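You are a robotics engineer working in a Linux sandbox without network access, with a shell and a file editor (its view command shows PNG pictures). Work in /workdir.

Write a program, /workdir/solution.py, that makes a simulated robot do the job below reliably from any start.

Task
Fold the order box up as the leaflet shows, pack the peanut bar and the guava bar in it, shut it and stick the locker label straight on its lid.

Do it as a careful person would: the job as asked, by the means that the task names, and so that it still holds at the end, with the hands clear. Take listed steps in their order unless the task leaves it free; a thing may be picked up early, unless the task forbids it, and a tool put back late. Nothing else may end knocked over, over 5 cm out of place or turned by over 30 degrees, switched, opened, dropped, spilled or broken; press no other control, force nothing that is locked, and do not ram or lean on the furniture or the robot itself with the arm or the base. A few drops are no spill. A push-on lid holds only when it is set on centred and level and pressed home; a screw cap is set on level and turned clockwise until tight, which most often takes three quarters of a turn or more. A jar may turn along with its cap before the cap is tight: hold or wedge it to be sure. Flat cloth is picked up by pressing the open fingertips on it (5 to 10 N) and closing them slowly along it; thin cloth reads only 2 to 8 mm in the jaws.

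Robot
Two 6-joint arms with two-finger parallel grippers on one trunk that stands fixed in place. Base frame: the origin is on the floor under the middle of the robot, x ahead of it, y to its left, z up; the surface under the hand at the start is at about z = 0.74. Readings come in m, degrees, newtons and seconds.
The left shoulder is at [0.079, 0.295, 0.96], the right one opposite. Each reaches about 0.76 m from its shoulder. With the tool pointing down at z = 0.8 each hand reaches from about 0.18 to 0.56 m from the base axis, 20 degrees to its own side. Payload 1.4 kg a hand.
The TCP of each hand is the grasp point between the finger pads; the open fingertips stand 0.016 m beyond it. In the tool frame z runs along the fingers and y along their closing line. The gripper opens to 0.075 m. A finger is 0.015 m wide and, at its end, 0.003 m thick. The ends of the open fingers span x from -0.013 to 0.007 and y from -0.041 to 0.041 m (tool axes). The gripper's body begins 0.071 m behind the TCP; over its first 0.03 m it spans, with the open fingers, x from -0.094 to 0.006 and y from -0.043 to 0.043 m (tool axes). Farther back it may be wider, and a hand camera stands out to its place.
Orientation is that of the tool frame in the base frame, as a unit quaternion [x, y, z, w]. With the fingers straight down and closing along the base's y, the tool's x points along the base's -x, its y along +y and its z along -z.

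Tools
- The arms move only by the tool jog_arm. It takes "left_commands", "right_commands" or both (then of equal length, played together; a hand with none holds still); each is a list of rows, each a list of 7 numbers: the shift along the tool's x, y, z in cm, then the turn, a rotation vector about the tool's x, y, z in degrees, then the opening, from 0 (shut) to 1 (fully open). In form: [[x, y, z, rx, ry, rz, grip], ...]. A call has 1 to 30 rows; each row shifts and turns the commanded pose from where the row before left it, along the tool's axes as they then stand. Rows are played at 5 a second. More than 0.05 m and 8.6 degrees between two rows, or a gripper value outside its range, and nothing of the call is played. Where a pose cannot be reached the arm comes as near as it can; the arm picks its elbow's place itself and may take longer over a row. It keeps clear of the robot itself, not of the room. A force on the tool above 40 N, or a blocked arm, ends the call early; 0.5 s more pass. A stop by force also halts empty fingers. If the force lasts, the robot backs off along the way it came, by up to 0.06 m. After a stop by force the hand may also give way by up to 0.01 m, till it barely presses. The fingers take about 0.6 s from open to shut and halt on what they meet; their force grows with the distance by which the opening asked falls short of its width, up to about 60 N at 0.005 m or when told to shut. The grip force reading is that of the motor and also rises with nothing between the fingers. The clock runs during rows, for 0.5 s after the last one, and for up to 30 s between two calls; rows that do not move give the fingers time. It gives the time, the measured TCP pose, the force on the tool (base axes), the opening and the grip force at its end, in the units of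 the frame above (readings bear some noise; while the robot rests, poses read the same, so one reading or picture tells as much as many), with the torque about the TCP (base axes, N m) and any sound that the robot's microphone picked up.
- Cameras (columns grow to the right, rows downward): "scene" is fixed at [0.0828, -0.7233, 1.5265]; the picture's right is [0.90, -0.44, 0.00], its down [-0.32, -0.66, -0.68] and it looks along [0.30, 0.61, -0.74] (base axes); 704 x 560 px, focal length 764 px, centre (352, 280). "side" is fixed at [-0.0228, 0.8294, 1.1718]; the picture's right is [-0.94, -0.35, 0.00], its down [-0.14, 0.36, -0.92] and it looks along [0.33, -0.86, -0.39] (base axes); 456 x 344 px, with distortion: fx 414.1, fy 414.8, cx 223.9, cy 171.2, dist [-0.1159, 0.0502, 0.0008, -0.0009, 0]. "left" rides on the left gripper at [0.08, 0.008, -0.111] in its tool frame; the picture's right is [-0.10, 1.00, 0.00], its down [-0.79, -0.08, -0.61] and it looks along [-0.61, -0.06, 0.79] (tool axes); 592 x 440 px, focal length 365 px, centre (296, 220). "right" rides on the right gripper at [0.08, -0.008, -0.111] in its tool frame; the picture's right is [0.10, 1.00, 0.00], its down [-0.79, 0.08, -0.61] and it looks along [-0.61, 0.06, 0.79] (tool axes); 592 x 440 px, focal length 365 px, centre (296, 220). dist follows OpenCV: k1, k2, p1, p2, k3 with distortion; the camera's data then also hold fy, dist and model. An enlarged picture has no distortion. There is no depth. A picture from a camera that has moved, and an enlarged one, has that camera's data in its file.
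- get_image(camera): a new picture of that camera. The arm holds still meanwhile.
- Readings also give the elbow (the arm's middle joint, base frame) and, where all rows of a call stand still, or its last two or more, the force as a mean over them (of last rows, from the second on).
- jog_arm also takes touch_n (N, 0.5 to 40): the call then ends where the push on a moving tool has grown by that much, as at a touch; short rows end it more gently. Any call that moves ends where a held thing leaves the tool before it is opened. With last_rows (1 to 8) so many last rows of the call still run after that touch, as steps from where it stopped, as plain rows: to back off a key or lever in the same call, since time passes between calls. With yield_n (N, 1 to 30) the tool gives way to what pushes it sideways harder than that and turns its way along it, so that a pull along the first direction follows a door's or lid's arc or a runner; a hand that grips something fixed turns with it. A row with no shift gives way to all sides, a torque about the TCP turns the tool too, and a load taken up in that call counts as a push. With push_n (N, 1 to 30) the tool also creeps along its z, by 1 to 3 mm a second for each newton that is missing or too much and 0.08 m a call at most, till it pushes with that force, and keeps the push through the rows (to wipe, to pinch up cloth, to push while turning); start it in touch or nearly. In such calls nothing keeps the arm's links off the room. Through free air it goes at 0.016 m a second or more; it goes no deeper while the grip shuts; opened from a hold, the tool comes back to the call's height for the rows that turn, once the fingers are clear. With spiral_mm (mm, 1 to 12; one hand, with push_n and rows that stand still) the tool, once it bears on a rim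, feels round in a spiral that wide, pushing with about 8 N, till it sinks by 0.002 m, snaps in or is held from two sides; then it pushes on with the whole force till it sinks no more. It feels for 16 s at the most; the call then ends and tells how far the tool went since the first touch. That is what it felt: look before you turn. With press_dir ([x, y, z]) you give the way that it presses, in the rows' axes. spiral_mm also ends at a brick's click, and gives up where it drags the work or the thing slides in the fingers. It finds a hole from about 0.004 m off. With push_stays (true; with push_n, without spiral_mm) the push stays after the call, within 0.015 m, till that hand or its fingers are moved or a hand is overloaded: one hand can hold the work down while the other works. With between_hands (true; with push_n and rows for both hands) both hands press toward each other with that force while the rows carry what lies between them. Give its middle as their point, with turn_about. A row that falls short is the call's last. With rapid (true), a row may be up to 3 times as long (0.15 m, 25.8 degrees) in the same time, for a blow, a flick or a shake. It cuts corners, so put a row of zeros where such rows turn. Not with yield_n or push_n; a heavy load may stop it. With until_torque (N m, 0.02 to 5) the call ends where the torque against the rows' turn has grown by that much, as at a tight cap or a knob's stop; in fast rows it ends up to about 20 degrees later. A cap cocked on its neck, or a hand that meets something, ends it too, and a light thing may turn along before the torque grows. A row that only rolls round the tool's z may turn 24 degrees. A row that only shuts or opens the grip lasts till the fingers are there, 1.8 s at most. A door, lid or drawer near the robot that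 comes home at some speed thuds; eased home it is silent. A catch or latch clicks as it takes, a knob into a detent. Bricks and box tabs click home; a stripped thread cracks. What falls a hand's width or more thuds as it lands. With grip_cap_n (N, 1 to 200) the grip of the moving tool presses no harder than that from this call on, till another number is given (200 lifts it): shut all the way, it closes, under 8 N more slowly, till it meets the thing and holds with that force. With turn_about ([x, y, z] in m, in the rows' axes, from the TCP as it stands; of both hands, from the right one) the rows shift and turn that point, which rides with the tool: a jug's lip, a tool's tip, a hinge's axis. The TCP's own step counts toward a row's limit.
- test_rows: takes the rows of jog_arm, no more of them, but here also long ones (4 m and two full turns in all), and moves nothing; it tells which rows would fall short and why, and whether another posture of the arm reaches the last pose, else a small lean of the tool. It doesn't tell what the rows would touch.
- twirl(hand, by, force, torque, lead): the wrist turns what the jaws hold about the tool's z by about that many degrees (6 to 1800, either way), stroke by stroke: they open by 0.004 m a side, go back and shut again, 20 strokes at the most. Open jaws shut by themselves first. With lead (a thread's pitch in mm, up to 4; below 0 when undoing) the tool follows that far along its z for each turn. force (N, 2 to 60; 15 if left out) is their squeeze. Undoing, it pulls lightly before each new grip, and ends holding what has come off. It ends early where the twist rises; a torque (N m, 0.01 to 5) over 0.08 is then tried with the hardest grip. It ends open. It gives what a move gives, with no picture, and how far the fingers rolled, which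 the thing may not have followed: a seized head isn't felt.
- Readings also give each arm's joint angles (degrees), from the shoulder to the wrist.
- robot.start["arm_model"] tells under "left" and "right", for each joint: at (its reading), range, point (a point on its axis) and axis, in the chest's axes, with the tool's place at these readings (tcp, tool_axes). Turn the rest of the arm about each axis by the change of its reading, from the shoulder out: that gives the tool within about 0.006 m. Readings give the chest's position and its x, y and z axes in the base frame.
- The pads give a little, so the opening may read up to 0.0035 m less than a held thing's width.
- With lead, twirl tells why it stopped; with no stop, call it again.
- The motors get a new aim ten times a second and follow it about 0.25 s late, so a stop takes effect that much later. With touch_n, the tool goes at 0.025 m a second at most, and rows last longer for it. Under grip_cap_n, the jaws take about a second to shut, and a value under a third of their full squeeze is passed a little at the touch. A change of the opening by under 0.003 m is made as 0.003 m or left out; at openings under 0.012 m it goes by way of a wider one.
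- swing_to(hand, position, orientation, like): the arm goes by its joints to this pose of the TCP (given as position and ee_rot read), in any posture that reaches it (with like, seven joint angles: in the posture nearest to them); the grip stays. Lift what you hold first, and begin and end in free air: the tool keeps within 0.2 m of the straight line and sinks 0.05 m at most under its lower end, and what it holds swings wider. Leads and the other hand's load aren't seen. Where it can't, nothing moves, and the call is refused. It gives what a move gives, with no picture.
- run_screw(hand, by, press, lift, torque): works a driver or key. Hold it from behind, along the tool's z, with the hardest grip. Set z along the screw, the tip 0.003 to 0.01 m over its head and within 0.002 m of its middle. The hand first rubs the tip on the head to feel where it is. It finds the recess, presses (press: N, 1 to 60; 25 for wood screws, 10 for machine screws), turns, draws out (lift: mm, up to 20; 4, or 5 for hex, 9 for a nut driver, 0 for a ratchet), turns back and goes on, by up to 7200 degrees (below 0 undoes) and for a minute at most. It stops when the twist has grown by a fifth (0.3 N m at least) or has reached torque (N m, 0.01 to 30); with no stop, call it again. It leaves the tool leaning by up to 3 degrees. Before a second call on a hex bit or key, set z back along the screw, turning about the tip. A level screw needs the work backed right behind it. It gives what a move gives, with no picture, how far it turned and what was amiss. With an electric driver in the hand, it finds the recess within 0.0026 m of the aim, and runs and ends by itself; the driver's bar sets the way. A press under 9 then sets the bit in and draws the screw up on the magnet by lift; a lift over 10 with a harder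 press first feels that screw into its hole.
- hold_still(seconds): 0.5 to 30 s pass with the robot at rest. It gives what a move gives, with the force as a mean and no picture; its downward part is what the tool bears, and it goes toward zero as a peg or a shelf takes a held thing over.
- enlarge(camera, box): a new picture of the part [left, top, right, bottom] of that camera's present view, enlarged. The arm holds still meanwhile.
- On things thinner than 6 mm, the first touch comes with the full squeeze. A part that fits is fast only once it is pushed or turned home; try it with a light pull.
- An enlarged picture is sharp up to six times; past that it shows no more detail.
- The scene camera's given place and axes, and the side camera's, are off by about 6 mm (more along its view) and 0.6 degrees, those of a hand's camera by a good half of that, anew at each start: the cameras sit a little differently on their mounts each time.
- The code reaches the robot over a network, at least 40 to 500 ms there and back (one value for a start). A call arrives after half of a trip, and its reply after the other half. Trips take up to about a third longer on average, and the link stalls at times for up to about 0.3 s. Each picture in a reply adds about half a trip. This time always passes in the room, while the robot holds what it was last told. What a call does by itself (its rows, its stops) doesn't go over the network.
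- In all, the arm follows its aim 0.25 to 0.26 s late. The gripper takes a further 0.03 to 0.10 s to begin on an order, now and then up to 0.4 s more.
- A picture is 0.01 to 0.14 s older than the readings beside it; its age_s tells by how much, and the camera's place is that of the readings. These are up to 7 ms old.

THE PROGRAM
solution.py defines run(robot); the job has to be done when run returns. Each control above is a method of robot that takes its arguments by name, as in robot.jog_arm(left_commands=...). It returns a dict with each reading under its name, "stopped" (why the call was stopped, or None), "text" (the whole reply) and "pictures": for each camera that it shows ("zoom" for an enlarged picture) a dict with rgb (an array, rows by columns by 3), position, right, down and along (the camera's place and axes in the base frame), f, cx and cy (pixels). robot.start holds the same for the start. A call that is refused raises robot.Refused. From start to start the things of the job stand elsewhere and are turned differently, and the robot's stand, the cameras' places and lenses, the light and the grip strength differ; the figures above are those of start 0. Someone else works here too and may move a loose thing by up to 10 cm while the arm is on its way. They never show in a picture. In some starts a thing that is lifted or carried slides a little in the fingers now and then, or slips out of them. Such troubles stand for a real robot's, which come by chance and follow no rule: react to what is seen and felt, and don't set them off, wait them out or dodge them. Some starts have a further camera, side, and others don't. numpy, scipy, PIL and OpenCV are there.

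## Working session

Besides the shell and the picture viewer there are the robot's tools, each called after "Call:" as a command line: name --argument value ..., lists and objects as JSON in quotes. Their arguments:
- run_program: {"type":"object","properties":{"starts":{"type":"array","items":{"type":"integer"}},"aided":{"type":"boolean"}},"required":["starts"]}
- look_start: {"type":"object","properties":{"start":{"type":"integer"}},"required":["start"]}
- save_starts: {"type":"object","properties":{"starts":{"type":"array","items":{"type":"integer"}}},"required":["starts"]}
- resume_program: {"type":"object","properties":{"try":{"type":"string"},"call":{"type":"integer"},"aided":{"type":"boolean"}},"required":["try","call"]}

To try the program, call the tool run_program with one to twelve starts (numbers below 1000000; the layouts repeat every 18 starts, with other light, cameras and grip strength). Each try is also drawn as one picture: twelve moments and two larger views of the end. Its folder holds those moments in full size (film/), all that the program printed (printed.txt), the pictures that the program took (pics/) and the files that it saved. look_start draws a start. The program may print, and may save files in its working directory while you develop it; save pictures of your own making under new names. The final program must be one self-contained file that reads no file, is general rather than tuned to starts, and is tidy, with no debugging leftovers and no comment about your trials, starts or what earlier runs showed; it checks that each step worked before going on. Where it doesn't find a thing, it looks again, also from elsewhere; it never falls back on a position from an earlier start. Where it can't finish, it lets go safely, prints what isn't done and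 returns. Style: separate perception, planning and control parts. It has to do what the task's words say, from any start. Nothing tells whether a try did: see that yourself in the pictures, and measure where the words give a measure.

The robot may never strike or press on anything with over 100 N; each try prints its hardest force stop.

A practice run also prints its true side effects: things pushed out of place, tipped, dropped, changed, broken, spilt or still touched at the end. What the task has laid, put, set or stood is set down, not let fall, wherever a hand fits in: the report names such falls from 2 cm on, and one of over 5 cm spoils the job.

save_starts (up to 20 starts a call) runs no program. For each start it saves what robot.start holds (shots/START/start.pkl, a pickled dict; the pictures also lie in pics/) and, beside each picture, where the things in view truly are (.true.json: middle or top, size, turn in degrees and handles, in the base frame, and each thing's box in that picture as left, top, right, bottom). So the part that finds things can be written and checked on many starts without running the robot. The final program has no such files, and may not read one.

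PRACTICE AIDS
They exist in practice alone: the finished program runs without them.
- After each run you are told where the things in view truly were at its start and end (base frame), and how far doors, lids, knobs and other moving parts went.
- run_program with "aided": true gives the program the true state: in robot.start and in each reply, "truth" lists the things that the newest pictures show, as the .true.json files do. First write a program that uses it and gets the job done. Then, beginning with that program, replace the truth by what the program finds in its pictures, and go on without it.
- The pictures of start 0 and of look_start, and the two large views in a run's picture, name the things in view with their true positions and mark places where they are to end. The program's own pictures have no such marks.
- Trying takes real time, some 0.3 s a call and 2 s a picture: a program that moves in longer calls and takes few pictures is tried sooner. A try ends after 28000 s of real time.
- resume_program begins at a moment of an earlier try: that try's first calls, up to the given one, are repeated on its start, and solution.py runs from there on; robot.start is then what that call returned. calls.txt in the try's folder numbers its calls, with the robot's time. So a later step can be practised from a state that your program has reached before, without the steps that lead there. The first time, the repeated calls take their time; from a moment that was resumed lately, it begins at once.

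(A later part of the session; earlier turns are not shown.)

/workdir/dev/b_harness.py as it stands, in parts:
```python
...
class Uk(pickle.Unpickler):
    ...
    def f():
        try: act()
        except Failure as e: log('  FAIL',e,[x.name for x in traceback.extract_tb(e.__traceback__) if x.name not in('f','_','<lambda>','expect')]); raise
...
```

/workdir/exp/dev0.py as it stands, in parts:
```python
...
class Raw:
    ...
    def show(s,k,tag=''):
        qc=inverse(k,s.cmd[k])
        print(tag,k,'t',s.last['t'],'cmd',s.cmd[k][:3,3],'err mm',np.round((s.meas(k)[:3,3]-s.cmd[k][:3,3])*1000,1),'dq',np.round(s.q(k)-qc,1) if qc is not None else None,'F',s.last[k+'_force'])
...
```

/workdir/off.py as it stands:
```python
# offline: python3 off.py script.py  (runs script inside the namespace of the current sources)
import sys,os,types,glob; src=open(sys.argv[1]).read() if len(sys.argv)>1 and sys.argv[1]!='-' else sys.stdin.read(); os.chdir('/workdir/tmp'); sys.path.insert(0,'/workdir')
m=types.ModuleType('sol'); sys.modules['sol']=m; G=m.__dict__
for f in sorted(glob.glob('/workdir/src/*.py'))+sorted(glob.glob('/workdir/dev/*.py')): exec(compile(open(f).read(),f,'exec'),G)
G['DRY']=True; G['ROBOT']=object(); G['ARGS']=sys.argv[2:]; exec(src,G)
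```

View /workdir/tmp/m.png

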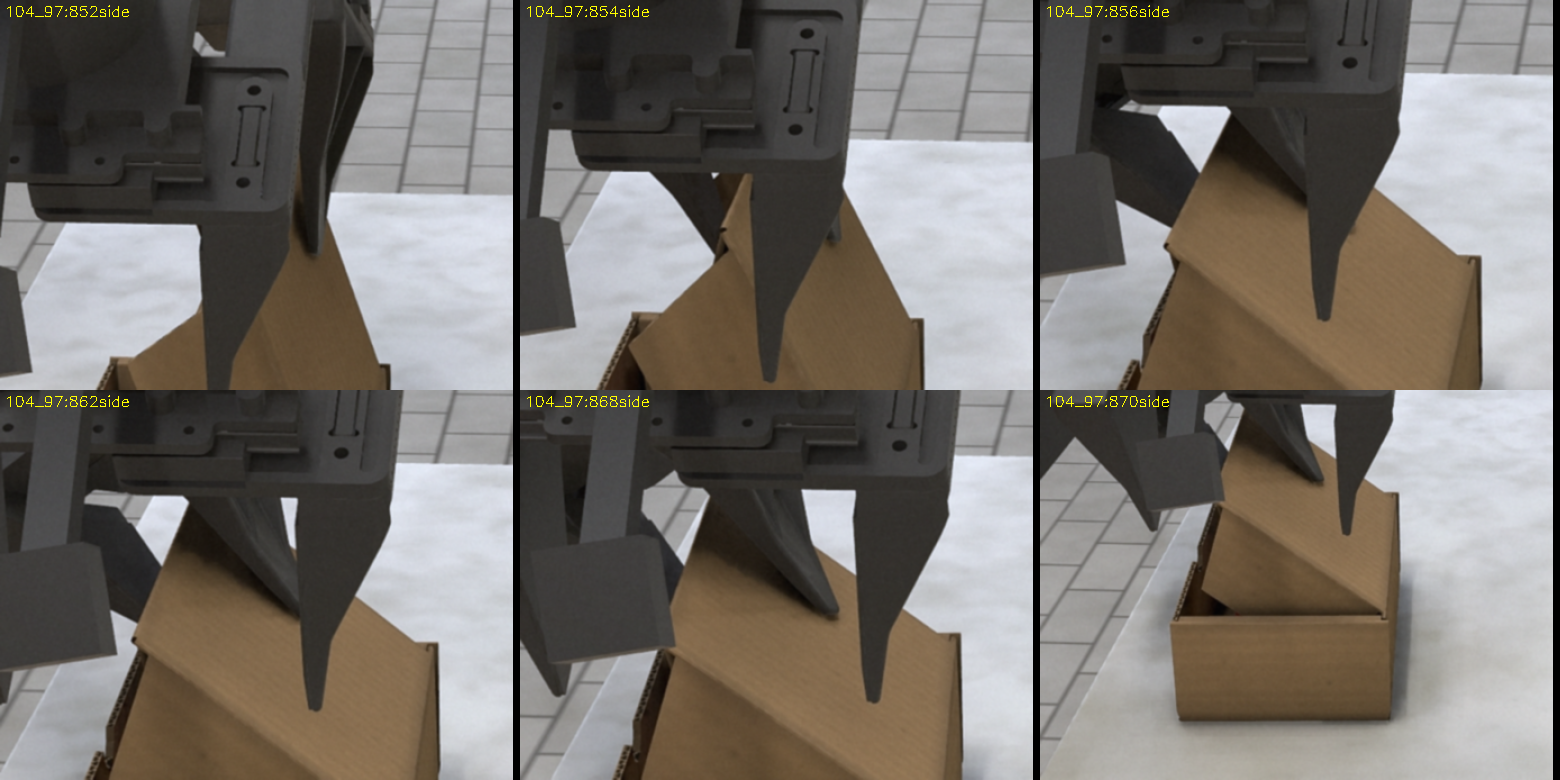

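```bash
cd /workdir && grep "^19 " runs/104_start105/trace.txt | sed -n '13,24p' | cut -c1-160; ls runs/104_start105/pics | awk -F_ '{print $1}' | uniq | awk '$1>795 && $1<820' | tr '\n' ' '; python3 off.py <<E
import os
ks=sorted({int(f.split('_')[0]) for f in os.listdir('/workdir/runs/104_start105/pics')})
show('104_105',[k for k in ks if 803<k<816][:6],n=3,W=480)
E
```

```text
19 797 r1 |L -21,21,70 e-0,-2,0 p0,0,0 f-1,0,0 F-2,4,4 o51
19 798 r8 |L -49,45,118 e1,-4,3 p0,0,0 f-1,0,-0 F5,-3,-1 o51
19 809 r11 |L -19,87,60 e-1,-2,-2 p0,0,-14 f-0,2,-12 F1,2,16 o60
19 814 r6 |L -20,89,60 e-1,-2,-2 p0,0,-14 f-0,2,-12 F1,2,16 o60 |R -7,-30,144 e1,-2,-0 p0,0,0 f0,0,-0 F0,-0,3 o69 || lid=80 tuck=77
19 816 r2 |R -8,-30,142 e0,-2,-2 p0,0,0 f-0,-0,1 F2,0,1 o69 || lid=80 tuck=77
19 818 r6 |L -21,88,60 e-2,-2,-2 p-1,0,-14 f-1,2,-12 F-2,3,17 o60 |R -2,-31,117 e10,-3,-1 p2,-0,-1 f1,1,-1 F7,4,-0 o60 || lid=80 tuck=77
19 820 r2 |L -21,88,60 e-2,-2,-2 p-2,0,-14 f-2,2,-12 F0,2,18 o60 |R -3,-29,108 e8,-1,-3 p3,-0,-2 f0,-0,0 F0,-1,3 o47 || lid=80 tuck=77
19 822 r2 |L -21,88,60 e-2,-2,-2 p-1,0,-14 f-2,2,-12 F-1,2,18 o60 |R 3,-27,104 e9,1,0 p3,-0,-2 f-0,-0,-0 F-7,-4,0 o44 || lid=80 tuck=77
19 824 r2 |L -20,88,60 e-1,-2,-2 p0,0,-14 f-0,2,-12 F-1,3,17 o60 |R -8,-33,98 e-3,-5,-6 p0,0,-1 f-0,0,1 F7,4,-2 o44 || lid=80 tuck=77
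19 826 r9 |L -17,85,107 e1,-5,4 p0,0,0 f0,1,-1 F-0,2,-4 o60
19 833 r1 |R -9,-32,100 e0,-0,0 p0,0,0 f-0,0,-0 F2,0,2 o44
19 834 r4 |R -9,-32,100 e0,-1,0 p0,0,0 f-0,0,-0 F2,0,2 o59
796 798 800 802 804 812 813 814 815 817 818 819 
```

View /workdir/tmp/m.png

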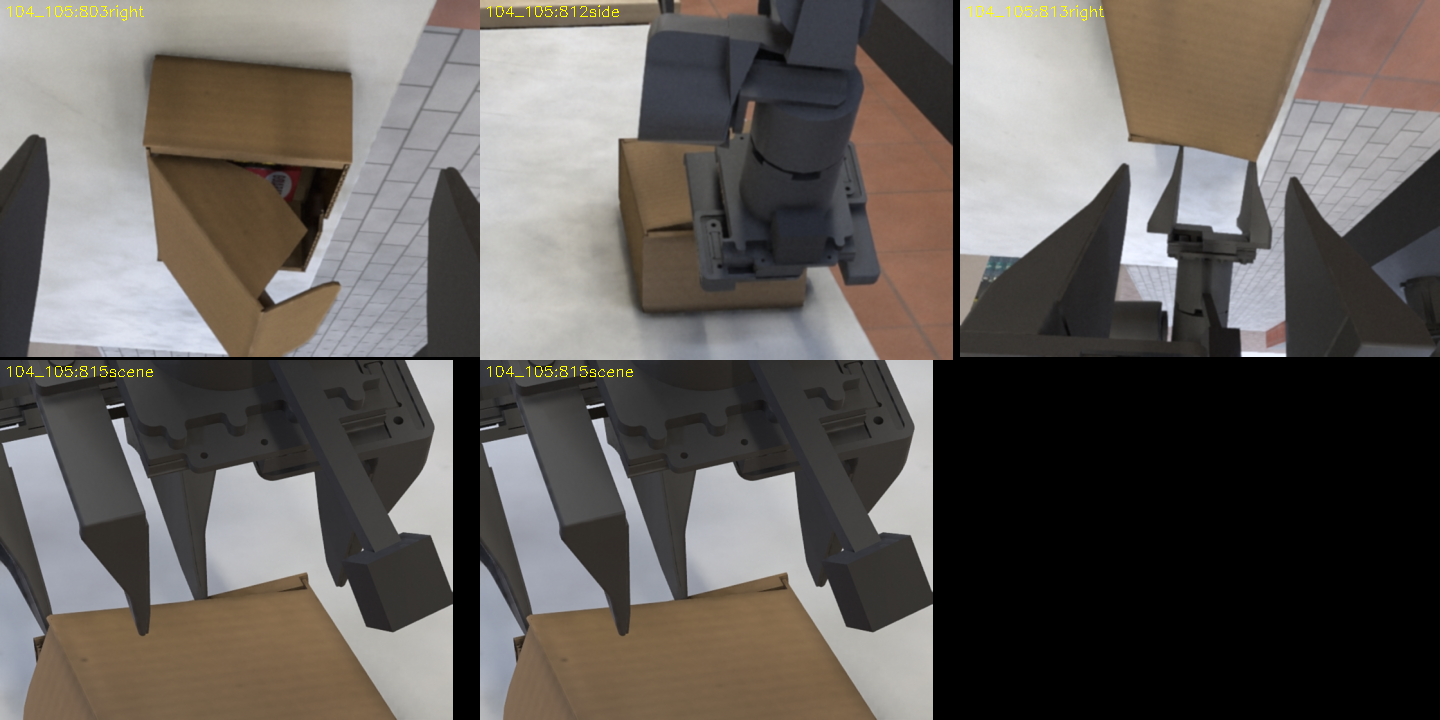

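```bash
cd /workdir && cut -c1-260 runs/104_start106/log.txt | tail -32; cat src/f3_places.py
```

```text
66 72s    spot scene peanut bar None
67 72s    spot side peanut bar 287,288,-56.3 E4.7,-1.0,-0.9 z1
68 72s    edge 0.168 leaflet 590,24,9.0
68 72s == 1 breaking the creases (real 87 cpu 7)
68 72s  # bar_shifts L ((0, 0), 0.37999999999999995, 0.4650000000000002) c1.3 
70 93s    spot left peanut bar 284,290,-56.2 E2.3,0.7,-0.8 z-2
82 115s    spot scene peanut bar 378,461,0.4 E4.2,0.0,-0.2 z1
86 115s    look 0.90 box 245,22,26.6
86 115s  # bar_shifts L ((0, 0), 0.4399999999999999, 0.3400000000000001) c0.3 
88 119s    spot left guava bar 424,337,-40.2 E1.3,0.7,-0.7 z-2
99 140s    spot scene guava bar 437,339,0.8 E3.3,0.1,0.2 z1
103 140s  # slide_blank L ((85, 115), -40, (0, 0)) c1.0 
103 140s  #  beside R ((0, -185), 0, (0, 0)) c0.6 
113 157s    look 0.96 box 303,-43,-0.3
113 157s  # slide_blank L ((0, 185), 0, (0, 0)) c0.5 
113 157s  #  beside R ((35, -185), 40, (0, 0)) c0.7 
123 171s    look 0.97 box 321,-10,-20.0
123 171s  # first_folds L (70, 1) c2.3  | hold R (100, 40, 1.5) c0.2 
134 191s   >> left hand out of reach, approached as far as the arm can: row 3 (row 3: the arm would meet the robot's body; s
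135 192s    regain left -1,0,10 
136 193s    regain right 0,-4,-6 
136 193s   FAIL a move fell short ['break_creases', 'lead', 'follow', '_play']
147 209s  # first_folds L (70, 1) c3.3  | hold R (100, 40, 1.5) c0.2 
157 240s   >> left hand out of reach, approached as far as the arm can: row 4 (row 4: the arm would meet the robot's body; s
158 240s    regain left -2,0,8 
159 241s    regain right -1,-2,-7 
159 241s   FAIL a move fell short ['break_creases', 'lead', 'follow', '_play']
170 257s   why 14 right (50, -1) step 21 60,44,-24,66,-21,-11 own 32 21
170 257s   why 14 right (70, -1) step 21 61,50,-34,71,-21,-10 own 32 21
170 257s   FAIL the box can't be held there ['break_creases', 'prepare', 'best_with_hold']
170 257s EXC Failure("the box can't be held there") [('attempt', 2497), ('break_creases', 2610), ('prepare', 2516), ('best_with_hold', 1087)]
170 257s end real 383 cpu 62 pics 88
RIM = EDGES[EDGES[:, 6] > 0][::4, :3]  # points round the flat blank
NEAR_RIM = RIM[RIM[:, 0] < 0.115]  # those that stay low once the lid is up
BLANK_MIDDLE = pose(p=(0.05, 0.0, 0.0))


def lying(x, y, yaw=0.0, height=CARD / 2):
    return pose(rot(Z, yaw), (x, y, TABLE + height))


def rim_gaps(block, boxes, rim=RIM):
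    return block.gaps((apply(np.array(boxes), rim), 0.0)).min(axis=-1)


def blank_costs(world, boxes, berth):
    """How near the flat blank comes, in each of these poses, to what stands on the table for good."""
    blocks = [block for name, block in world.blocks().items() if name not in BARS] + [SHELF]
    return sum(crowding(rim_gaps(block, boxes), berth) for block in blocks)


def work_place(world):
    """Where both hands can get at the box from all sides. While the lid lies back, it needs room before the leaflet."""
    xs, ys = np.arange(0.352, 0.39, 0.004), np.arange(0.03, 0.108, 0.005)
    boxes = np.array([lying(x, y) for x, y in product(xs, ys)])
    is_open, blocks = world.angles["back"] < 60, world.blocks()
    costs = ((((0.374 if is_open else 0.386, 0.03) - boxes[:, :2, 3]) / (0.02, 0.05)) ** 2).sum(axis=1)
    costs += 14 * crowding(rim_gaps(blocks["feeder"], boxes, NEAR_RIM), 0.1)
    if is_open and "leaflet" in blocks:
        costs += crowding(rim_gaps(blocks["leaflet"], boxes), 0.04) + 300 * np.maximum(0, -rim_gaps(blocks["leaflet"], boxes))
    return boxes[costs.argmin()]


def first_place_costs(world, boxes):
    """How ill each pose of the flat blank suits the first fold, for which a finger needs table before its front edge."""
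    boxes, goal = np.array(boxes), work_place(world)
    front = apply(boxes, np.array([[-0.1153, -0.06, 0], [-0.1153, 0.06, 0]]))[..., 0]
    yaws = np.array([yaw_of(box) for box in boxes])
    return ((((boxes - goal)[:, :2, 3] / [0.07, 0.05]) ** 2).sum(axis=1) + (yaws / 16) ** 2 + 4 * blank_costs(world, boxes, 0.015)
            + 6 * crowding(front.mean(axis=1) - world.table_edge, 0.042) + 60 * crowding(front.max(axis=1) - SHELF_FRONT, 0.075))


def first_places(world):
    """The poses of the flat blank that promise most for the first fold."""
    boxes = [lying(*place) for place in product(np.arange(0.3, 0.47, 0.008), np.arange(-0.03, 0.16, 0.03), range(-24, 25, 8))]
    return [boxes[i] for i in np.argsort(first_place_costs(world, boxes))[:14]]


def blank_course(world, goal):
    """Poses through which the flat blank slides to the goal."""
    start, goal = world.box @ BLANK_MIDDLE, goal @ BLANK_MIDDLE
    distance, angle = gap(start, goal)
    shares, courses = np.linspace(0, 1, int(max(distance / 0.02, angle / 8)) + 2)[1:], []
    for detour in product(np.arange(-0.06, 0.07, 0.02), repeat=2):
        course = [shifted(blend(start, goal, s), sin(180 * s) * np.r_[detour, 0]) @ inv(BLANK_MIDDLE) for s in shares]
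        courses.append((blank_costs(world, course, 0.02).sum() + 10 * np.hypot(*detour), course))
    return min(courses, key=lambda entry: entry[0])[1]


def slides(world, course, side):
    """Ways for one hand to press on its own end of the flat blank and to take it through these poses."""
    moves, press, boxes = [], 6.0, np.array([world.box] + course)
    spots = [(u, s * v) for s in (1, -1) for u, v in ((0, 185), (0, 122), (35, 185), (-35, 185), (-86, 60), (-85, 115), (85, 115), (170, 55), (250, 30))]
    for spot, heading, lean in product(spots, (-40, 0, 40), product((0, -20, -35), (0, 20))):
        points = apply(boxes, np.array([*spot, 1.5]) * MM)
        aside = (SIGN[side] * (points - (boxes @ BLANK_MIDDLE)[:, :3, 3])[:, 1]).min()
        if aside > 0.07 and points[:, 0].min() > world.table_edge + 0.03:
            tips = standing(hand(heading, (lean[0], SIGN[side] * lean[1])), points)
            steps = [Step(shifted(tips[0], 0.04 * Z)), Step(shifted(tips[0], 0.005 * Z)), Step(tips[0], push=-press * Z, pace=0.003)]
            steps += [Step(tip, push=press * (0.38 * unit(way) - Z)) for tip, way in zip(tips[1:], np.diff(points, axis=0))]
            steps += [steps[-1], Step(tips[-1], push=-press * Z), Step(tips[-1]), Step(shifted(tips[-1], 0.04 * Z))]
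            moves.append(Move(side, steps, (np.hypot(*lean) / 45) ** 2 + (heading / 120) ** 2 + 0.1 / aside, (spot, heading, lean)))
    return moves


def box_returns(world, goal):
    """Ways to pinch the front wall, once that is up, and to take the box to the goal."""
    hinge, angle, moves = Hinge(world, "front"), world.angles["front"], []
    for side, flip, slant, along in product(SIDES, (1, -1), (-20, 0, 20, 40), (38, -38)):
        tip = pose(astride(hinge, angle, flip, SIGN[side] * slant), hinge.point(along, 38, angle))
        boxes = [blend(world.box, goal, share) for share in span(0, 1, 0.3)]
        steps = [Step(drawn_back(tip, 0.05), 0.034), Step(tip, 0.034, exact=True), Step(tip, squeeze=25.0)]
        steps += [Step(box @ inv(world.box) @ tip, box=box) for box in boxes]
        last = steps[-1]
        steps += [replace(last, exact=True), replace(last, opening=0.034, squeeze=FULL_GRIP), Step(drawn_back(last.tip, 0.05), 0.034, box=goal)]
        moves.append(Move(side, steps, (slant / 50) ** 2, (flip, slant, along)))
    return moves


def box_places(world):
    """Poses round the work place in which the box stands clear of all else."""
    work, rim = work_place(world), apply(inv(world.box), world.corners())
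    boxes = [slid(work, way) for way in product((-20, 0, 20), (-30, 0, 30), (-12, 0, 12)) if any(way)]
    room = np.min([rim_gaps(block, boxes, rim) for block in world.blocks().values()], axis=0)
    return [work] + [box for box, free in zip(boxes, room) if free > 0.015 and box[0, 3] > world.table_edge + 0.075]


def cost_at(planner, box, moves, touched):
    """How hard the best of these moves would be with the box in another pose, and how far that is from its work place."""
    world, by = copy(planner.world), box @ inv(planner.world.box)
    world.box, (distance, angle) = box, gap(box, work_place(world))
    moves = [replace(move, steps=moved(move.steps, by)) for move in moves]
    return Planner(world, planner.arms).least_cost(moves, touched) + (distance / 0.04) ** 2 + (angle / 15) ** 2


def needed_room(world, course):
    """Points of the table that the box passes on its course and that the fingers need round it afterward."""
    work = work_place(world)
    boxes = course + [blend(course[-1], work, s) for s in (0.5, 1.0)]
    margins = grid(np.linspace(-0.07, 0.09, 6), np.linspace(-0.26, 0.26, 15), 0.0).reshape(-1, 3)
    return np.vstack([apply(np.array(boxes), RIM).reshape(-1, 3), apply(work, margins)])


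def bar_room(bar, points):
    return Block(bar, BAR / 2).gaps((points, 0.0)).min()


def bar_rests(world, name, points):
    """Free places for a bar on its own side of the box, clear of these points; each comes with its cost, the cheapest first."""
    bar, others = world.bars[name], [block for other, block in world.blocks().items() if other != name]
    outline, goals = grid(np.linspace(-0.06, 0.05, 6), np.linspace(-0.04, 0.04, 4), 0.0).reshape(-1, 3), []
    farthest = max(0.52, *(abs(place[1, 3]) for place in world.bars.values()))
    for x, y in product(np.arange(max(0.32, world.table_edge + 0.07), 0.63, 0.03), np.arange(0.24, farthest, 0.025)):
        goal = lying(x, np.sign(bar[1, 3]) * y, 0, BAR[2] / 2)
        room = min([bar_room(goal, points)] + [rim_gaps(block, [goal], outline)[0] - block.berth for block in others])
        if room > 0.012:
            goals.append((crowding(room, 0.04) + 4 * gap(goal, bar)[0] + 3 * np.hypot(x - 0.44, y - 0.33), goal))
    return sorted(goals, key=lambda entry: entry[0])
```

```bash
cd /workdir && cut -c1-300 runs/104_start91/log.txt | tail -16; sed -n '/def _overviews/,$p' src/g2_eyes.py; grep -n "def " src/g2_eyes.py
```

```text
888 1415s    spot scene label None
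890 1415s    spot left label None
892 1415s    spot right label None
895 1422s    spot right label None
899 1429s    spot right label None
900 1433s  #  beside L None c2.3  margin7
902 1440s   >> left hand out of reach, approached as far as the arm can: row 2 (row 2: the arm would meet the other arm; shor
903 1441s    regain left 6,-1,6 
904 1444s   >> left hand out of reach, approached as far as the arm can: row 10 (row 10: the arm would meet the other arm; sh
905 1445s    regain left 6,4,6 
906 1448s   >> left hand out of reach, approached as far as the arm can: row 9 (row 9: the arm would meet the other arm; shor
907 1448s    regain left 7,1,5 REFUSED
907 1448s   FAIL a move fell short ['lay_label', 'bring_label', 'held_strip', 'travel', '_travel', 'follow', '_play']
907 1448s EXC FellShort('a move fell short') [('attempt', 2497), ('lay_label', 2806), ('bring_label', 2791), ('held_strip', 2392), ('travel', 2110), ('_travel', 2123), ('follow', 1986), ('_play', 2018)]
908 1448s FINAL label 87,-235,-2 yaw -9 tilt 180 lw=95 rw=95
908 1448s end real 2023 cpu 102 pics 409
    def _overviews(self, place, sides=SIDES, face=Z):
        """Ways to look down on a place: the more squarely on its face the better, with some chance among them."""
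        moves = []
        for side, heading, lean in product(sides, range(-120, 121, 30), leans(0, 20, 35, 50)):
            tip = pose(hand(heading, lean), place) @ pose(p=(0.03, 0, -0.19))
            slope = 1 - face @ unit((tip @ self.body.arms[side].model.mount)[:3, 3] - place)
            moves.append(Move(side, [Step(tip, WIDEST)], 2 * slope + np.hypot(*lean) / 80 + self.hands.planner.random.random() / 2))
        return moves

    def _from_above(self, places):
        """Takes a hand to look down on each place of a list, which may grow meanwhile, and names its camera."""
        for _ in range(14):
            if places:
                try:
                    move = self.hands.planner.best(self._overviews(places.pop(0)), (), limit=3.0)
                    self.hands.approach(move)
                except Failure:
                    continue
                yield move.side

    def spot(self, camera, name, near=None, height=None, glimpses=None):
        """The pose of a bar or the label as one camera shows it, or None. Where only a part of it shows, that is a glimpse."""
        height = height or LOOKS[name][2]
        found = None if near is None else fit_thing(self.view(camera, around(near[:3, 3], 0.08)), name, height)
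        if found is None:
            for place, _ in patches(self.view(camera), name, height)[:1]:
                found = fit_thing(self.view(camera, around(place[:3, 3], 0.09)), name, height)
                if glimpses is not None:
                    glimpses.insert(0, place[:3, 3])
        if name in BARS and near is not None and found is not None and found[:3, 0] @ near[:3, 0] < 0:
            found = slid(found, (0, 0, 180))
        return found

    def locate(self, name, near=None, first=()):
        places = ([] if near is None else [near[:3, 3]]) + SEARCHED[::-1 if name == "label" else 1]
        for camera in in_turn(first, self.fixed, self._from_above(places)):
            found = self.spot(camera, name, near, glimpses=places)
            if found is not None:
                return found
        raise Failure("the %s isn't seen" % name)

    def is_in_box(self, name):
        middle = self.world.box[:3, 3]
        for camera in in_turn(SIDES, self.fixed, self._from_above([middle])):
            for place, _ in patches(self.view(camera, around(middle, 0.12)), name, TABLE + CARD + BAR[2])[:1]:
                if (np.abs((inv(self.world.box) @ place)[:2, 3]) < (0.05, 0.078)).all():
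                    return True
        return False

    def held_strip(self, guess, move):
        """The pose of the label's strip in the hand that is about to make this move, which the other hand
        comes to look at; None if it isn't there."""
        side = OTHER[move.side]
        for _ in range(3):
            overview = self.hands.planner.best_beside(self._overviews(guess[:3, 3], [side], guess[:3, 2]), (), move, 0.06)
            self.hands.travel(side, overview.steps[0].tip, WIDEST)
            strip = fit_strip([self.view(camera, around(guess[:3, 3], 0.07)) for camera in (*self.fixed, *SIDES)], guess)
            if strip is not None:
                return strip
        return None

    def label_on(self, lid):
        """The pose of the label if it is seen on the lid, else None."""
        for camera in in_turn(self.fixed, SIDES, self._from_above([lid[:3, 3]] * 2)):
            label = self.spot(camera, "label", lid, lid[2, 3])
            if label is not None and gap(label, lid)[0] < 0.04:
                return label
        return None

    def look(self, cameras=None, reach=8):
        """Measures the box and its creases, and tells how far it has moved."""
        world = self.world
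        cameras, fast = cameras or [*self.fixed, *SIDES], NAMES if world.is_flat else world.fast
        fit = fit_box([self.view(camera, around(world.corners(), 0.04)) for camera in cameras], world.box, world.angles, world.worked, fast, reach)
        if fit.support()[1] < 0.55:
            views = [self.view(camera, around(world.corners(), 0.12)) for camera in cameras]
            box = search_box(views, world.angles, yaw_of(world.box) + np.arange(-42, 43, 6))
            other = fit_box(views, box, world.angles, world.worked, fast, 20)
            fit = other if other.support()[1] > fit.support()[1] + 0.05 else fit
            if fit.support()[1] < 0.3:
                raise Failure("the box isn't seen")
        distance = apart(fit.box, world.box)
        world.box, world.angles, world.worked = fit.box, fit.angles, {}
        return distance
1:def around(points, margin):
14:    def __init__(self, hands):
20:    def place(self, camera):
25:    def view(self, camera, points=None):
40:    def find_blank(self):
59:    def _shot(self, view, doubt):
70:    def measure_arms(self):
88:    def _take_shot(self, side, heading, lean, height):
101:    def survey(self):
116:    def _overviews(self, place, sides=SIDES, face=Z):
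125:    def _from_above(self, places):
136:    def spot(self, camera, name, near=None, height=None, glimpses=None):
149:    def locate(self, name, near=None, first=()):
157:    def is_in_box(self, name):
165:    def held_strip(self, guess, move):
177:    def label_on(self, lid):
185:    def look(self, cameras=None, reach=8):
```

```bash
cd /workdir && grep -n "== 20" -A22 runs/104_start91/log.txt | cut -c1-220; grep -h "would meet" runs/10[34]_start*/log.txt runs/09[7-9]_start*/log.txt | sed 's/.*(row [0-9]*: //' | cut -c1-40 | sort | uniq -c; grep -n "SHELF_FRONT\|SHELF_TOP" src/a_geom.py src/b_model.py src/c0_world.py; sed -n 1,200p dev/b_harness.py | cut -c1-250 | head -90
```

```text
135:823 1319s == 20 laying the label (real 1865 cpu 98)
136-823 1319s  # label_takes R (40, -1, 0) c0.1 
137-826 1326s    spot right label 457,-245,-0.5 E-0.4,-0.1,0.1 z1
138-831 1340s  #  beside L None c1.5  margin8
139-836 1347s    held true -6,-3,3 yaw -1.2 tilt 40 seen -4,-1,0 yaw/roll-1.3,-0.3
140-839 1347s    look 0.84 rw=95
141-839 1347s  #  beside L (-30, 0, 52) c0.4 
142-840 1349s   >> right hand out of reach, approached as far as the arm can: row 1 (row 1: the arm would meet the other arm; sho
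143-841 1349s    regain right -8,3,12 REFUSED
144-841 1349s   FAIL a move fell short ['lay_label', 'lead', 'follow', '_play']
145-854 1369s    look 0.82 rw=91?
146-856 1369s    spot scene label None
147-858 1369s    spot left label None
148-861 1369s    spot right label None
149-864 1373s    spot left label None
150-867 1375s    spot left label None
151-867 1375s    WAY right 21.8 bring_label ARM:-33@24
152-868 1382s   >> right hand out of reach, approached as far as the arm can: row 25 (row 25: the arm would meet the other arm; s
153-869 1382s    regain right 19,-59,2 
154-869 1382s    WAY right 12.9 bring_label ARM:-36@24
155-871 1391s   >> right hand out of reach, approached as far as the arm can: row 10 (row 10: the arm would meet the other arm; s
156-872 1392s    regain right 70,-146,-2 
157-872 1392s    WAY right 18.8 bring_label ARM:-39@24
      3 the arm would meet the other arm; s
      2 the arm would meet the other arm; sh
      1 the arm would meet the other arm; sho
      4 the arm would meet the other arm; shor
      1 the arm would meet the robot's body
      1 the arm would meet the robot's body;
      5 the arm would meet the robot's body; 
      2 the arm would meet the robot's body; s
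src/c0_world.py:9:SHELF_FRONT, SHELF_TOP = 0.15, 0.894  # both arms stand on this shelf
ROBOT=None; RESUME=None; OVERRIDE=False; STOP=None; DEVTRIES=None; WATCH={}; TRACE={}
class D: pass
def dev_init():
    global V; V=D(); V.n=0; V.t=0; V.fresh=0; V.truth={}; V.G=None; V.looks=[]; V.pics=[]; V.places={}; V.shown={}; V.stage=0; V.tb=None
def log(*a):
    t=re.sub(r'np\.(float|int)\d+\(([^)]*)\)',r'\2',' '.join(map(str,a))).replace('array','')
    if DRY: OUT.append(t)
    else: open('log.txt','a').write(f'{V.n} {V.t:.0f}s {t}\n')
OUT=[]
def note(r):
    for t in r.get('truth') or []: V.truth[t['name']]=dict(t,n=V.n)
    V.t=r.get('t',V.t)
def patch(cls,name):
    old=getattr(cls,name)
    def deco(f): setattr(cls,name,lambda *a,**k:f(old,*a,**k))
    return deco
@patch(Body,'call')
def _(old,s,name,**kw):
    V.n+=1
    if DRY:
        for a in s.arms.values(): a.q=a.aimed_q.copy(); a.opening=a.aimed_opening
        V.t+=.7+.2*len(kw.get('left_commands') or kw.get('right_commands') or [])+kw.get('seconds',0)
        return dict(stopped=None,text='')
    if name not in('get_image','enlarge'): V.fresh=V.n
    r=old(s,name,**kw); note(r)
    if name=='enlarge': p=r['pictures']['zoom']; V.pics.append((V.n,kw['camera'],p['f'],p['cx'],p['cy']))
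    elif 'left_position' in r:
        for l in r['text'].split('\n'):
            if l and not l.startswith(('t:','left_','right_','chest','left joints','right joints','stops so')): log('  >>',l[:110])
        if name in('jog_arm','hold_still') and V.stage and any(f.name=='lead' for f in traceback.extract_stack()): trace(s,r,name,kw)
    return r
def trace(b,r,name,kw):
    w=JOB.world; t=f'{V.stage} {V.n} '+('dwell' if name=='hold_still' else 'r%d'%len(kw.get('left_commands') or kw['right_commands'])); work=JOB.hands.last_way[0]
    for x,a in b.arms.items():
        if x+'_commands' in kw or name=='hold_still' and x==work: t+=f" |{x[0].upper()} {rr(apply(inv(w.box),a.tip[:3,3])*1e3)} e{rr((a.tip-a.aim)[:3,3]*1e3)} p{rr(a.push)} f{rr(a.exerted())} F{rr(r[x+'_force'])} o{a.opening*1e3:.0f}"
    names=TRACE.get(V.stage)
    if names and work and (name=='hold_still' or work+'_commands' in kw) and w.worked:
        JOB.eyes.view('side' if work=='left' and 'side' in JOB.eyes.fixed else 'scene',around(b.arms[work].tip[:3,3]+.02*Z,.075)); B,A=trueangles(w)
        t+=' || '+' '.join(f'{ab(n)}={A[n]:.0f}' for n in A if ab(n) in names.split())+('' if B is None or apart(V.G@B,w.box)<.003 else ' B'+dpose(V.G@B,w.box))
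    open('trace.txt','a').write(t+'\n')
@patch(Body,'regain')
def _(old,s,side):
    a=s.arms[side]; e=rr((a.tip-a.aim)[:3,3]*1e3); r=old(s,side); log('   regain',side,e,'' if r else 'REFUSED'); return r
def fresh(n): return V.truth.get(n,{'n':-1})['n']>=V.fresh
def truebox(w):
    T=V.truth
    if not fresh('order box'): return None,0
    b=T['order box']; a=b['yaw']+90; c=np.array(b['centre']); A=[];Bq=[]; tip=np.degrees(np.arcsin(np.clip((c[2]-.7415)/.0565,0,1))) if b['tilt']>2 and V.stage<=3 else 0.
    if tip and b['tilt']<40: tip=b['tilt']
    f=lambda u:.0565+(u-.0565)*cos(tip)
    if w.box is not None: a0=yawof(w.box); a=a0+wrap(a-a0,180)
    for n,p in (('left outer wall',(0,.0932)),('right outer wall',(0,-.0932)),('front wall',(-.0565,0)),('back wall',(.0565,0))):
        if fresh('order box '+n): A.append(p); Bq.append(T['order box '+n]['pivot'][:2])
    A=np.array(A+[(0,0.)]);A[:,0]=f(A[:,0]);Bq=np.array(Bq+[c[:2]])
    if len(A)>3:
        a0,b0=A-A.mean(0),Bq-Bq.mean(0); a2=np.degrees(np.arctan2((a0[:,0]*b0[:,1]-a0[:,1]*b0[:,0]).sum(),(a0*b0).sum())); a+=np.clip(wrap(a2-a),-.5,.5)
    R=rot(Z,a); return pose(R,[*(Bq-A@R[:2,:2].T).mean(0),.7415]),tip
def trueangles(w):
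    B,tip=truebox(w); A={k:V.truth['order box '+v]['now'] for k,v in TN.items() if fresh('order box '+v)}
    if B is not None: A['bottom']=tip
    if 'back' in A: A['back']-=tip
    return B,A
def truething(n):
    t=V.truth.get({'label':'locker label'}.get(n,n))
    return None if not t else (np.eye(4) if V.G is None else V.G)@pose(rot(Z,t['yaw']+90),t['centre'])
dpose=lambda A,B,p=360:rr([*((A-B)[:2,3]*1e3),wrap(yawof(A)-yawof(B),p)],1)
bstr=lambda B:f'{B[0,3]*1e3:.0f},{B[1,3]*1e3:.0f},{yawof(B):.1f}'
@patch(Eyes,'view')
def _(old,s,camera,*a,**k):
    v=old(s,camera,*a,**k); v.rec=dict(pic=V.pics[-1],run=os.path.basename(os.getcwd()),place=v.place,white=s.white[camera],doubt=v.doubt); V.places[V.n]=v.place; V.views.append(v) if hasattr(V,'views') else 0; return v
@patch(Fit,'support')
def _(old,s,*a):
    r=old(s,*a)
    if not a and 'V' in globals(): V.sup=r
    return r
@patch(Eyes,'look')
def _(old,s,*a,**k):
    w=s.world
    if DRY: w.worked={}; return 0.
    rec=dict(box=w.box,angles=dict(w.angles),worked=dict(w.worked),fast=set(w.fast),k=k,stage=V.stage,arms={x:(m.true_joints,m.opening,m.model.values) for x,m in s.body.arms.items()}); V.views=[]; err=None; t0=time.process_time()
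    try: d=old(s,*a,**k)
    except Failure as e: err=e; d=0.
    B,A=trueangles(w); rec.update(n=V.n,views=[v.rec for v in V.views],est=(w.box,dict(w.angles))); del V.views; t=''; bad=False
    if B is not None and V.G is not None:
        B=V.G@B; bad=apart(B,w.box)>.005; t=f' E{dpose(w.box,B)}'*int(apart(B,w.box)>.0025); tl=V.truth['order box']['tilt']; t+=f' TILT{tl}'*(tl>1)
    rec['true']=(B if V.G is not None else None,A); V.looks.append(rec)
    for n in NAMES:
        e=w.angles[n]; x=A.get(n); wrong=x is not None and abs(e-x)>(12 if n.endswith(('top','inner')) else 5)
        if wrong or abs((e if x is None else x)-V.shown.get(n,0))>(1.5 if n in('front','back') else 2.5): t+=f' {ab(n)}={e:.0f}?' if x is None else f' {ab(n)}={x:.0f}'+f'(!{e:.0f})'*int(wrong); V.shown[n]=e if x is None else x
        if wrong and OVERRIDE: w.angles[n]=x
```

```bash
cd /workdir && sed -n 90,200p dev/b_harness.py | cut -c1-240; sed -n 1,26p dev/c_replay.py | cut -c1-200; grep -h "would meet the robot" runs/10[34]_start*/log.txt runs/09[7-9]_start*/log.txt -B2 -H | cut -c1-170
```

```text
        if wrong and OVERRIDE: w.angles[n]=x
    if V.tb is None or apart(V.tb,w.box)>.002: t=' box '+bstr(w.box)+t; V.tb=w.box
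    if t or V.sup[1]<.55: log(f'   look {V.sup[1]:.2f}{t}')
    if OVERRIDE and (bad or err) and B is not None: w.box=B; w.worked={}; return apart(B,rec['box'])
    if err: raise err
    return d
@patch(Eyes,'spot')
def _(old,s,camera,name,near=None,*a,**k):
    if DRY: return near
    r=old(s,camera,name,near,*a,**k); T=truething(name)
    if r is None or T is None or V.G is not None and (V.stage or np.linalg.norm((r-T)[:2,3])>.003): log('   spot',camera,name,'None' if r is None else bstr(r)+('' if T is None else ' E'+dpose(r,T,180)+' z%.0f'%((r-T)[2,3]*1e3)))
    return r
@patch(Eyes,'is_in_box')
def _(old,s,n):
    if DRY: return True
    r=old(s,n); t=V.truth[n]; log('   in box',r,rr(apply(inv(s.world.box)@V.G,t['centre'])*1e3),'yaw %.0f'%wrap(t['yaw']+90-yawof(s.world.box),180),'tilt',t['tilt']); return r
@patch(Eyes,'measure_arms')
def _(old,s):
    old(s); s.view('scene',around(s.world.box[:3,3],.1)) if V.truth else 0; B=truebox(s.world)[0]
    if B is not None: V.G=s.world.box@inv(B)
    log('   cal %.2f'%s.misfit,*(rr(a.model.values[3,:5],1) for a in s.body.arms.values()),'G',dpose(s.world.box,B) if B is not None else '')
@patch(Eyes,'_take_shot')
def _(old,s,*a):
    r=old(s,*a)
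    if not r: log('   shot failed',a,rr(V.sup,2))
    return r
@patch(Eyes,'survey')
def _(old,s):
    old(s); w=s.world; log('   edge %.3f'%w.table_edge,'leaflet',None if w.leaflet is None else bstr(w.leaflet))
def explain(P,m,touched=(),other=None):
    ch=P.arms[m.side].chain; q=ch.inverse(np.array([s.tip for s in m.steps])); o={}; op=np.array([s.opening for s in m.steps])
    for i,s in enumerate(m.steps):
        g,b=P.gaps(arm_balls(ch,q[i],s.opening),s,touched)
        for n in g:
            if g[n]<b[n].berth*.5: o[ab(n)]=min(o.get(ab(n),(99,0)),(int(g[n]*1e3),i))
    if other:
        a=P.arms[other.side]; g=ball_gaps(arm_balls(ch,q,op),arm_balls(a.chain,a.chain.inverse(other.steps[-1].tip),other.steps[-1].opening))
        if g.min()<.022: o['ARM']=(int(g.min()*1e3),int(g.argmin()))
    g=P.own_room(m.side,q,op,np.array([s.push for s in m.steps]))
    if g.min()<.015: o['OWN']=(int(g.min()*1e3),int(g.argmin()))
    mg=joint_margin(P.as_read(m.side,q)).min()
    return f'{m.side[0].upper()} {m.note} c{m.cost:.1f} '+' '.join(f'{k}:{v[0]}@{v[1]}' for k,v in o.items())+f' margin{mg:.0f}'*int(mg<8)
def why(P,moves,n=2):
    o=[]
    for m in moves:
        ch=P.arms[m.side].chain; q=ch.inverse(np.array([s.tip for s in m.steps])); j=joint_margin(P.as_read(m.side,q)); sh=np.nan_to_num(P.own_room(m.side,q,np.array([s.opening for s in m.steps]),np.array([s.push for s in m.steps])),nan=1)
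        o.append((min(j.min(),sh.min()*1e3-8),m.side,m.note,'step',int(j.argmin()),rr(q[j.argmin()]),'own',int(sh.argmin()),int(sh.min()*1e3)))
    for e in sorted(o,key=lambda e:-e[0])[:n]: log('  why %.0f'%e[0],*e[1:])
def caller():
    f=sys._getframe(3); w=f.f_locals.get('ways'); return getattr(getattr(w,'func',w),'__name__',f.f_code.co_name)
@patch(Planner,'best')
def _(old,s,moves,touched,*a,**k):
    c=caller()
    if c[0]=='_' or c in('withdraw','park'): return old(s,moves,touched,*a,**k)
    try: m=old(s,moves,touched,*a,**k)
    except Failure:
        if c!='can_pack': why(s,moves)
        raise
    if c!='can_pack': log(' #',c,explain(s,m,touched))
    return m
@patch(Planner,'best_beside')
def _(old,s,moves,touched,other,*a):
    m=old(s,moves,touched,other,*a)
    if caller() not in('make_way','withdraw'): log(' #  beside',explain(s,m,touched))
    elif np.linalg.norm((m.steps[0].tip[:3,3]-MIDDLE)[:2])>.4: log(' #  far rest',m.side,'%.1f'%m.cost)
    return m
@patch(Eyes,'held_strip')
def _(old,s,g,m):
    if DRY:
        o=s.hands.planner.best_beside(s._overviews(g[:3,3],[OTHER[m.side]],g[:3,2]),(),m,.06); s.hands.travel(o.side,o.steps[0].tip,WIDEST); log('   view',rr(unit((o.steps[0].tip@s.body.arms[o.side].model.mount-g)[:3,3])@g[:3,:3],2)); retur
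    r=old(s,g,m); t=V.truth['locker label']; T=truething('label'); L=g@STRIP_TO_LABEL; F=pose(rot(Z,yawof(L)),L[:3,3]); loc=lambda p:rr(apply(inv(F),p)*1e3)
    log('   held true',loc(T[:3,3]),'yaw %.1f tilt %d'%(wrap(yawof(T)-yawof(F),180),t['tilt']),'seen',None if r is None else loc((r@STRIP_TO_LABEL)[:3,3])+' yaw/roll'+rr(np.degrees((inv(F)@r)[[0,2],1])*[-1,1],1)); return r
@patch(Eyes,'label_on')
def _(old,s,lid): return lid if DRY else old(s,lid)
@patch(Planner,'best_with_hold')
def _(old,s,moves,touched,holds):
    if caller()=='first_place_cost': return old(s,moves,touched,holds)
    try: m,h=old(s,moves,touched,holds)
    except Failure: why(s,moves); raise
    log(' #',caller(),explain(s,m,touched,h),'| hold','same' if JOB.hands.has_hold(h) else explain(s,replace(h,steps=h.steps[-1:]),h.pinches)); return m,h
@patch(Planner,'way')
def _(old,s,side,*a,**k):
    r=old(s,side,*a,**k)
    if r[1]>4:
        A=s.arms[side]; O=s.arms[OTHER[side]]; b=arm_balls(A.chain,r[0],a[1]); g,_=s.gaps(b,Step(None),()); g['ARM']=ball_gaps(b,arm_balls(O.chain,O.true_joints,O.opening)); g['OWN']=s.own_room(side,r[0],a[1])
        log('   WAY',side,'%.1f'%r[1],sys._getframe(4).f_code.co_name,*(f'{ab(n)}:{v.min()*1e3:.0f}@{v.argmin()}' for n,v in g.items() if v.min()<(.02 if n.isupper() else .008)))
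    return r
@patch(Hands,'lead')
def _(old,s,side,steps):
    W=WATCH.get(V.stage)
    if DRY or not W or len(steps)<W.get('min',8): return old(s,side,steps)
    for i,st in enumerate(steps):
        old(s,side,[st]); a=s.arms[side]
        for c in W.get('cams',['scene']): JOB.eyes.view(c,around(a.tip[:3,3],W.get('r',.07)) if c not in SIDES else None)
        B,A=trueangles(s.world)
        log(f'     {i}',' '.join(f'{ab(n)}={A[n]:.0f}' for n in W['names'] if n in A),'tip',rr(apply(inv(s.world.box),a.tip[:3,3])*1e3),'e',rr((a.tip-a.aim)[:3,3]*1e3),'f',rr(a.exerted(),1),'o%.0f'%(a.opening*1e3),'' if B is None else 'B'+d
@patch(Job,'take_box_to')
def _(old,s,g):
    if gap(g,s.world.box)[0]>.01 or gap(g,s.world.box)[1]>4: log('   BOXTO',bstr(g))
    return old(s,g)
class Pk(pickle.Pickler):
    def persistent_id(s,o):
        if isinstance(o,type) and globals().get(o.__name__) is o and o.__module__==Body.__module__: return o.__name__
        if o is ROBOT: return 'ROBOT'
class Uk(pickle.Unpickler):
    def persistent_load(s,i): return globals()[i]
def logged(act):
    def f():
        try: act()
        except Failure as e: log('  FAIL',e,[x.name for x in traceback.extract_tb(e.__traceback__) if x.name not in('f','_','<lambda>','expect')]); raise
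    return f
def load_looks(pat):
    out=[]
    for d in sorted(x for p in pat.split() for x in glob.glob(f'/workdir/runs/{p}*')):
        if not os.path.exists(d+'/looks.pkl'): continue
        P=pickle.load(open(d+'/looks.pkl','rb')); files=sorted(glob.glob(d+'/pics/*_zoom.json'),key=lambda f:int(os.path.basename(f).split('_')[0]))
        m={p[0]:f for p,f in zip(P['pics'][::-1],files[::-1])}
        for r in P['looks']:
            r['id']=os.path.basename(d).replace('start','')+':%d'%r['n']
            for v in r['views']: v['file']=m.get(v['pic'][0])
            if all(v['file'] for v in r['views']): out.append(r)
    return out
def rec_balls(r):
    B=[arm_balls(Chain(s,nudge(v[3])),q,o) for s,(q,o,v) in r['arms'].items()]
    return np.vstack([np.column_stack(b) for b in B])
def rec_views(r,skip=()):
    o=[]
    for v in r['views']:
        n,cam,f,cx,cy=v['pic']
        if cam in skip: continue
        w=View(dict(rgb=cv2.imread(v['file'][:-5]+'.png')[...,::-1],f=f,cx=cx,cy=cy),v['place'],v['white'],v['doubt'],rec_balls(r)); w.cam=cam; o.append(w)
    return o
def pic(run,n):
    d=glob.glob(f'/workdir/runs/{run.replace("_","_start")}')[0]; P=pickle.load(open(d+'/looks.pkl','rb')); files=sorted(glob.glob(d+'/pics/*_zoom.png'),key=lambda f:int(os.path.basename(f).split('_')
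    (n,cam,f,cx,cy),fn=min(zip(P['pics'][::-1],files[::-1]),key=lambda e:abs(e[0][0]-n)); J=json.load(open(fn[:-4]+'.json'))
    white=[v['white'] for r in P['looks'] for v in r['views'] if v['pic'][1]==cam][0]
    v=View(dict(rgb=cv2.imread(fn)[...,::-1],f=f,cx=cx,cy=cy),P.get('places',{}).get(n,camera_pose(J)),white); v.cam=cam; v.tag=f'{run}:{n}{cam}'; return v
runs/103_start81/log.txt-162 267s    look 0.97 box 338,33,-6.1
runs/103_start81/log.txt-162 267s  # first_folds L (50, 1) c2.8 ARM:16@25 | hold R (100, 40, 1.5) c0.4 
runs/103_start81/log.txt:169 287s   >> left hand out of reach, approached as far as the arm can: row 13 (row 13: the arm would meet the robot's body;
--
runs/104_start106/log.txt-123 171s    look 0.97 box 321,-10,-20.0
runs/104_start106/log.txt-123 171s  # first_folds L (70, 1) c2.3  | hold R (100, 40, 1.5) c0.2 
runs/104_start106/log.txt:134 191s   >> left hand out of reach, approached as far as the arm can: row 3 (row 3: the arm would meet the robot's body; s
--
runs/104_start106/log.txt-136 193s   FAIL a move fell short ['break_creases', 'lead', 'follow', '_play']
runs/104_start106/log.txt-147 209s  # first_folds L (70, 1) c3.3  | hold R (100, 40, 1.5) c0.2 
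runs/104_start106/log.txt:157 240s   >> left hand out of reach, approached as far as the arm can: row 4 (row 4: the arm would meet the robot's body; s
--
runs/097_start37/log.txt-90 138s  # first_folds R (-70, -1) c3.2  margin5 | hold L (100, -40, 1.5) c0.4 
runs/097_start37/log.txt-98 157s    regain right 5,-1,3 
runs/097_start37/log.txt:105 162s   >> right hand out of reach, approached as far as the arm can: row 1 (row 1: the arm would meet the robot's body; 
--
runs/097_start37/log.txt-106 162s   FAIL a move ended early: out of reach ['break_creases', 'lead', 'settle', 'follow', '_play']
runs/097_start37/log.txt-117 179s  # first_folds R (-70, -1) c3.2  margin5 | hold L (100, -40, 1.5) c0.4 
runs/097_start37/log.txt:130 217s   >> right hand out of reach, approached as far as the arm can: row 1 (row 1: the arm would meet the robot's body; 
--
runs/097_start37/log.txt-142 234s  # first_folds R (-70, -1) c3.2  margin5 | hold L (100, -40, 1.5) c0.4 
runs/097_start37/log.txt-150 268s    regain right 5,-0,3 
runs/097_start37/log.txt:157 273s   >> right hand out of reach, approached as far as the arm can: row 1 (row 1: the arm would meet the robot's body; 
--
runs/097_start41/log.txt-186 282s    look 0.77 box 323,70,-13.4 back=100 lbe=-1 rbe=-1
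runs/097_start41/log.txt-195 289s    look 0.47 box 272,81,-29.0 E18.7,-8.4,6.8 front=94? back=84(!93) rbe=-1(!56)
runs/097_start41/log.txt:196 295s   >> right hand out of reach, approached as far as the arm can: row 2 (row 2: the arm would meet the robot's body; 
--
runs/097_start42/log.txt-237 451s  # ear_folds L (0, 0) c1.6  | hold R (10, -190, 1.5, 0) c0.3 OWN:14@0
runs/097_start42/log.txt-241 462s    look 0.63 back=87(!138) tuck=160? lw=0(!-70) rbe=-14(!-60) rw=-10(!-1)
runs/097_start42/log.txt:242 467s   >> right hand out of reach, approached as far as the arm can: row 11 (row 11: the arm would meet the robot's body
--
runs/097_start50/log.txt-190 331s    look 0.92 box 334,40,-16.5 back=105 lbe=-1 rbe=-1
runs/097_start50/log.txt-199 340s    look 0.90 box 272,74,-37.7 front=95? back=88
runs/097_start50/log.txt:200 348s   >> right hand out of reach, approached as far as the arm can: row 1 (row 1: the arm would meet the robot's body; 
```

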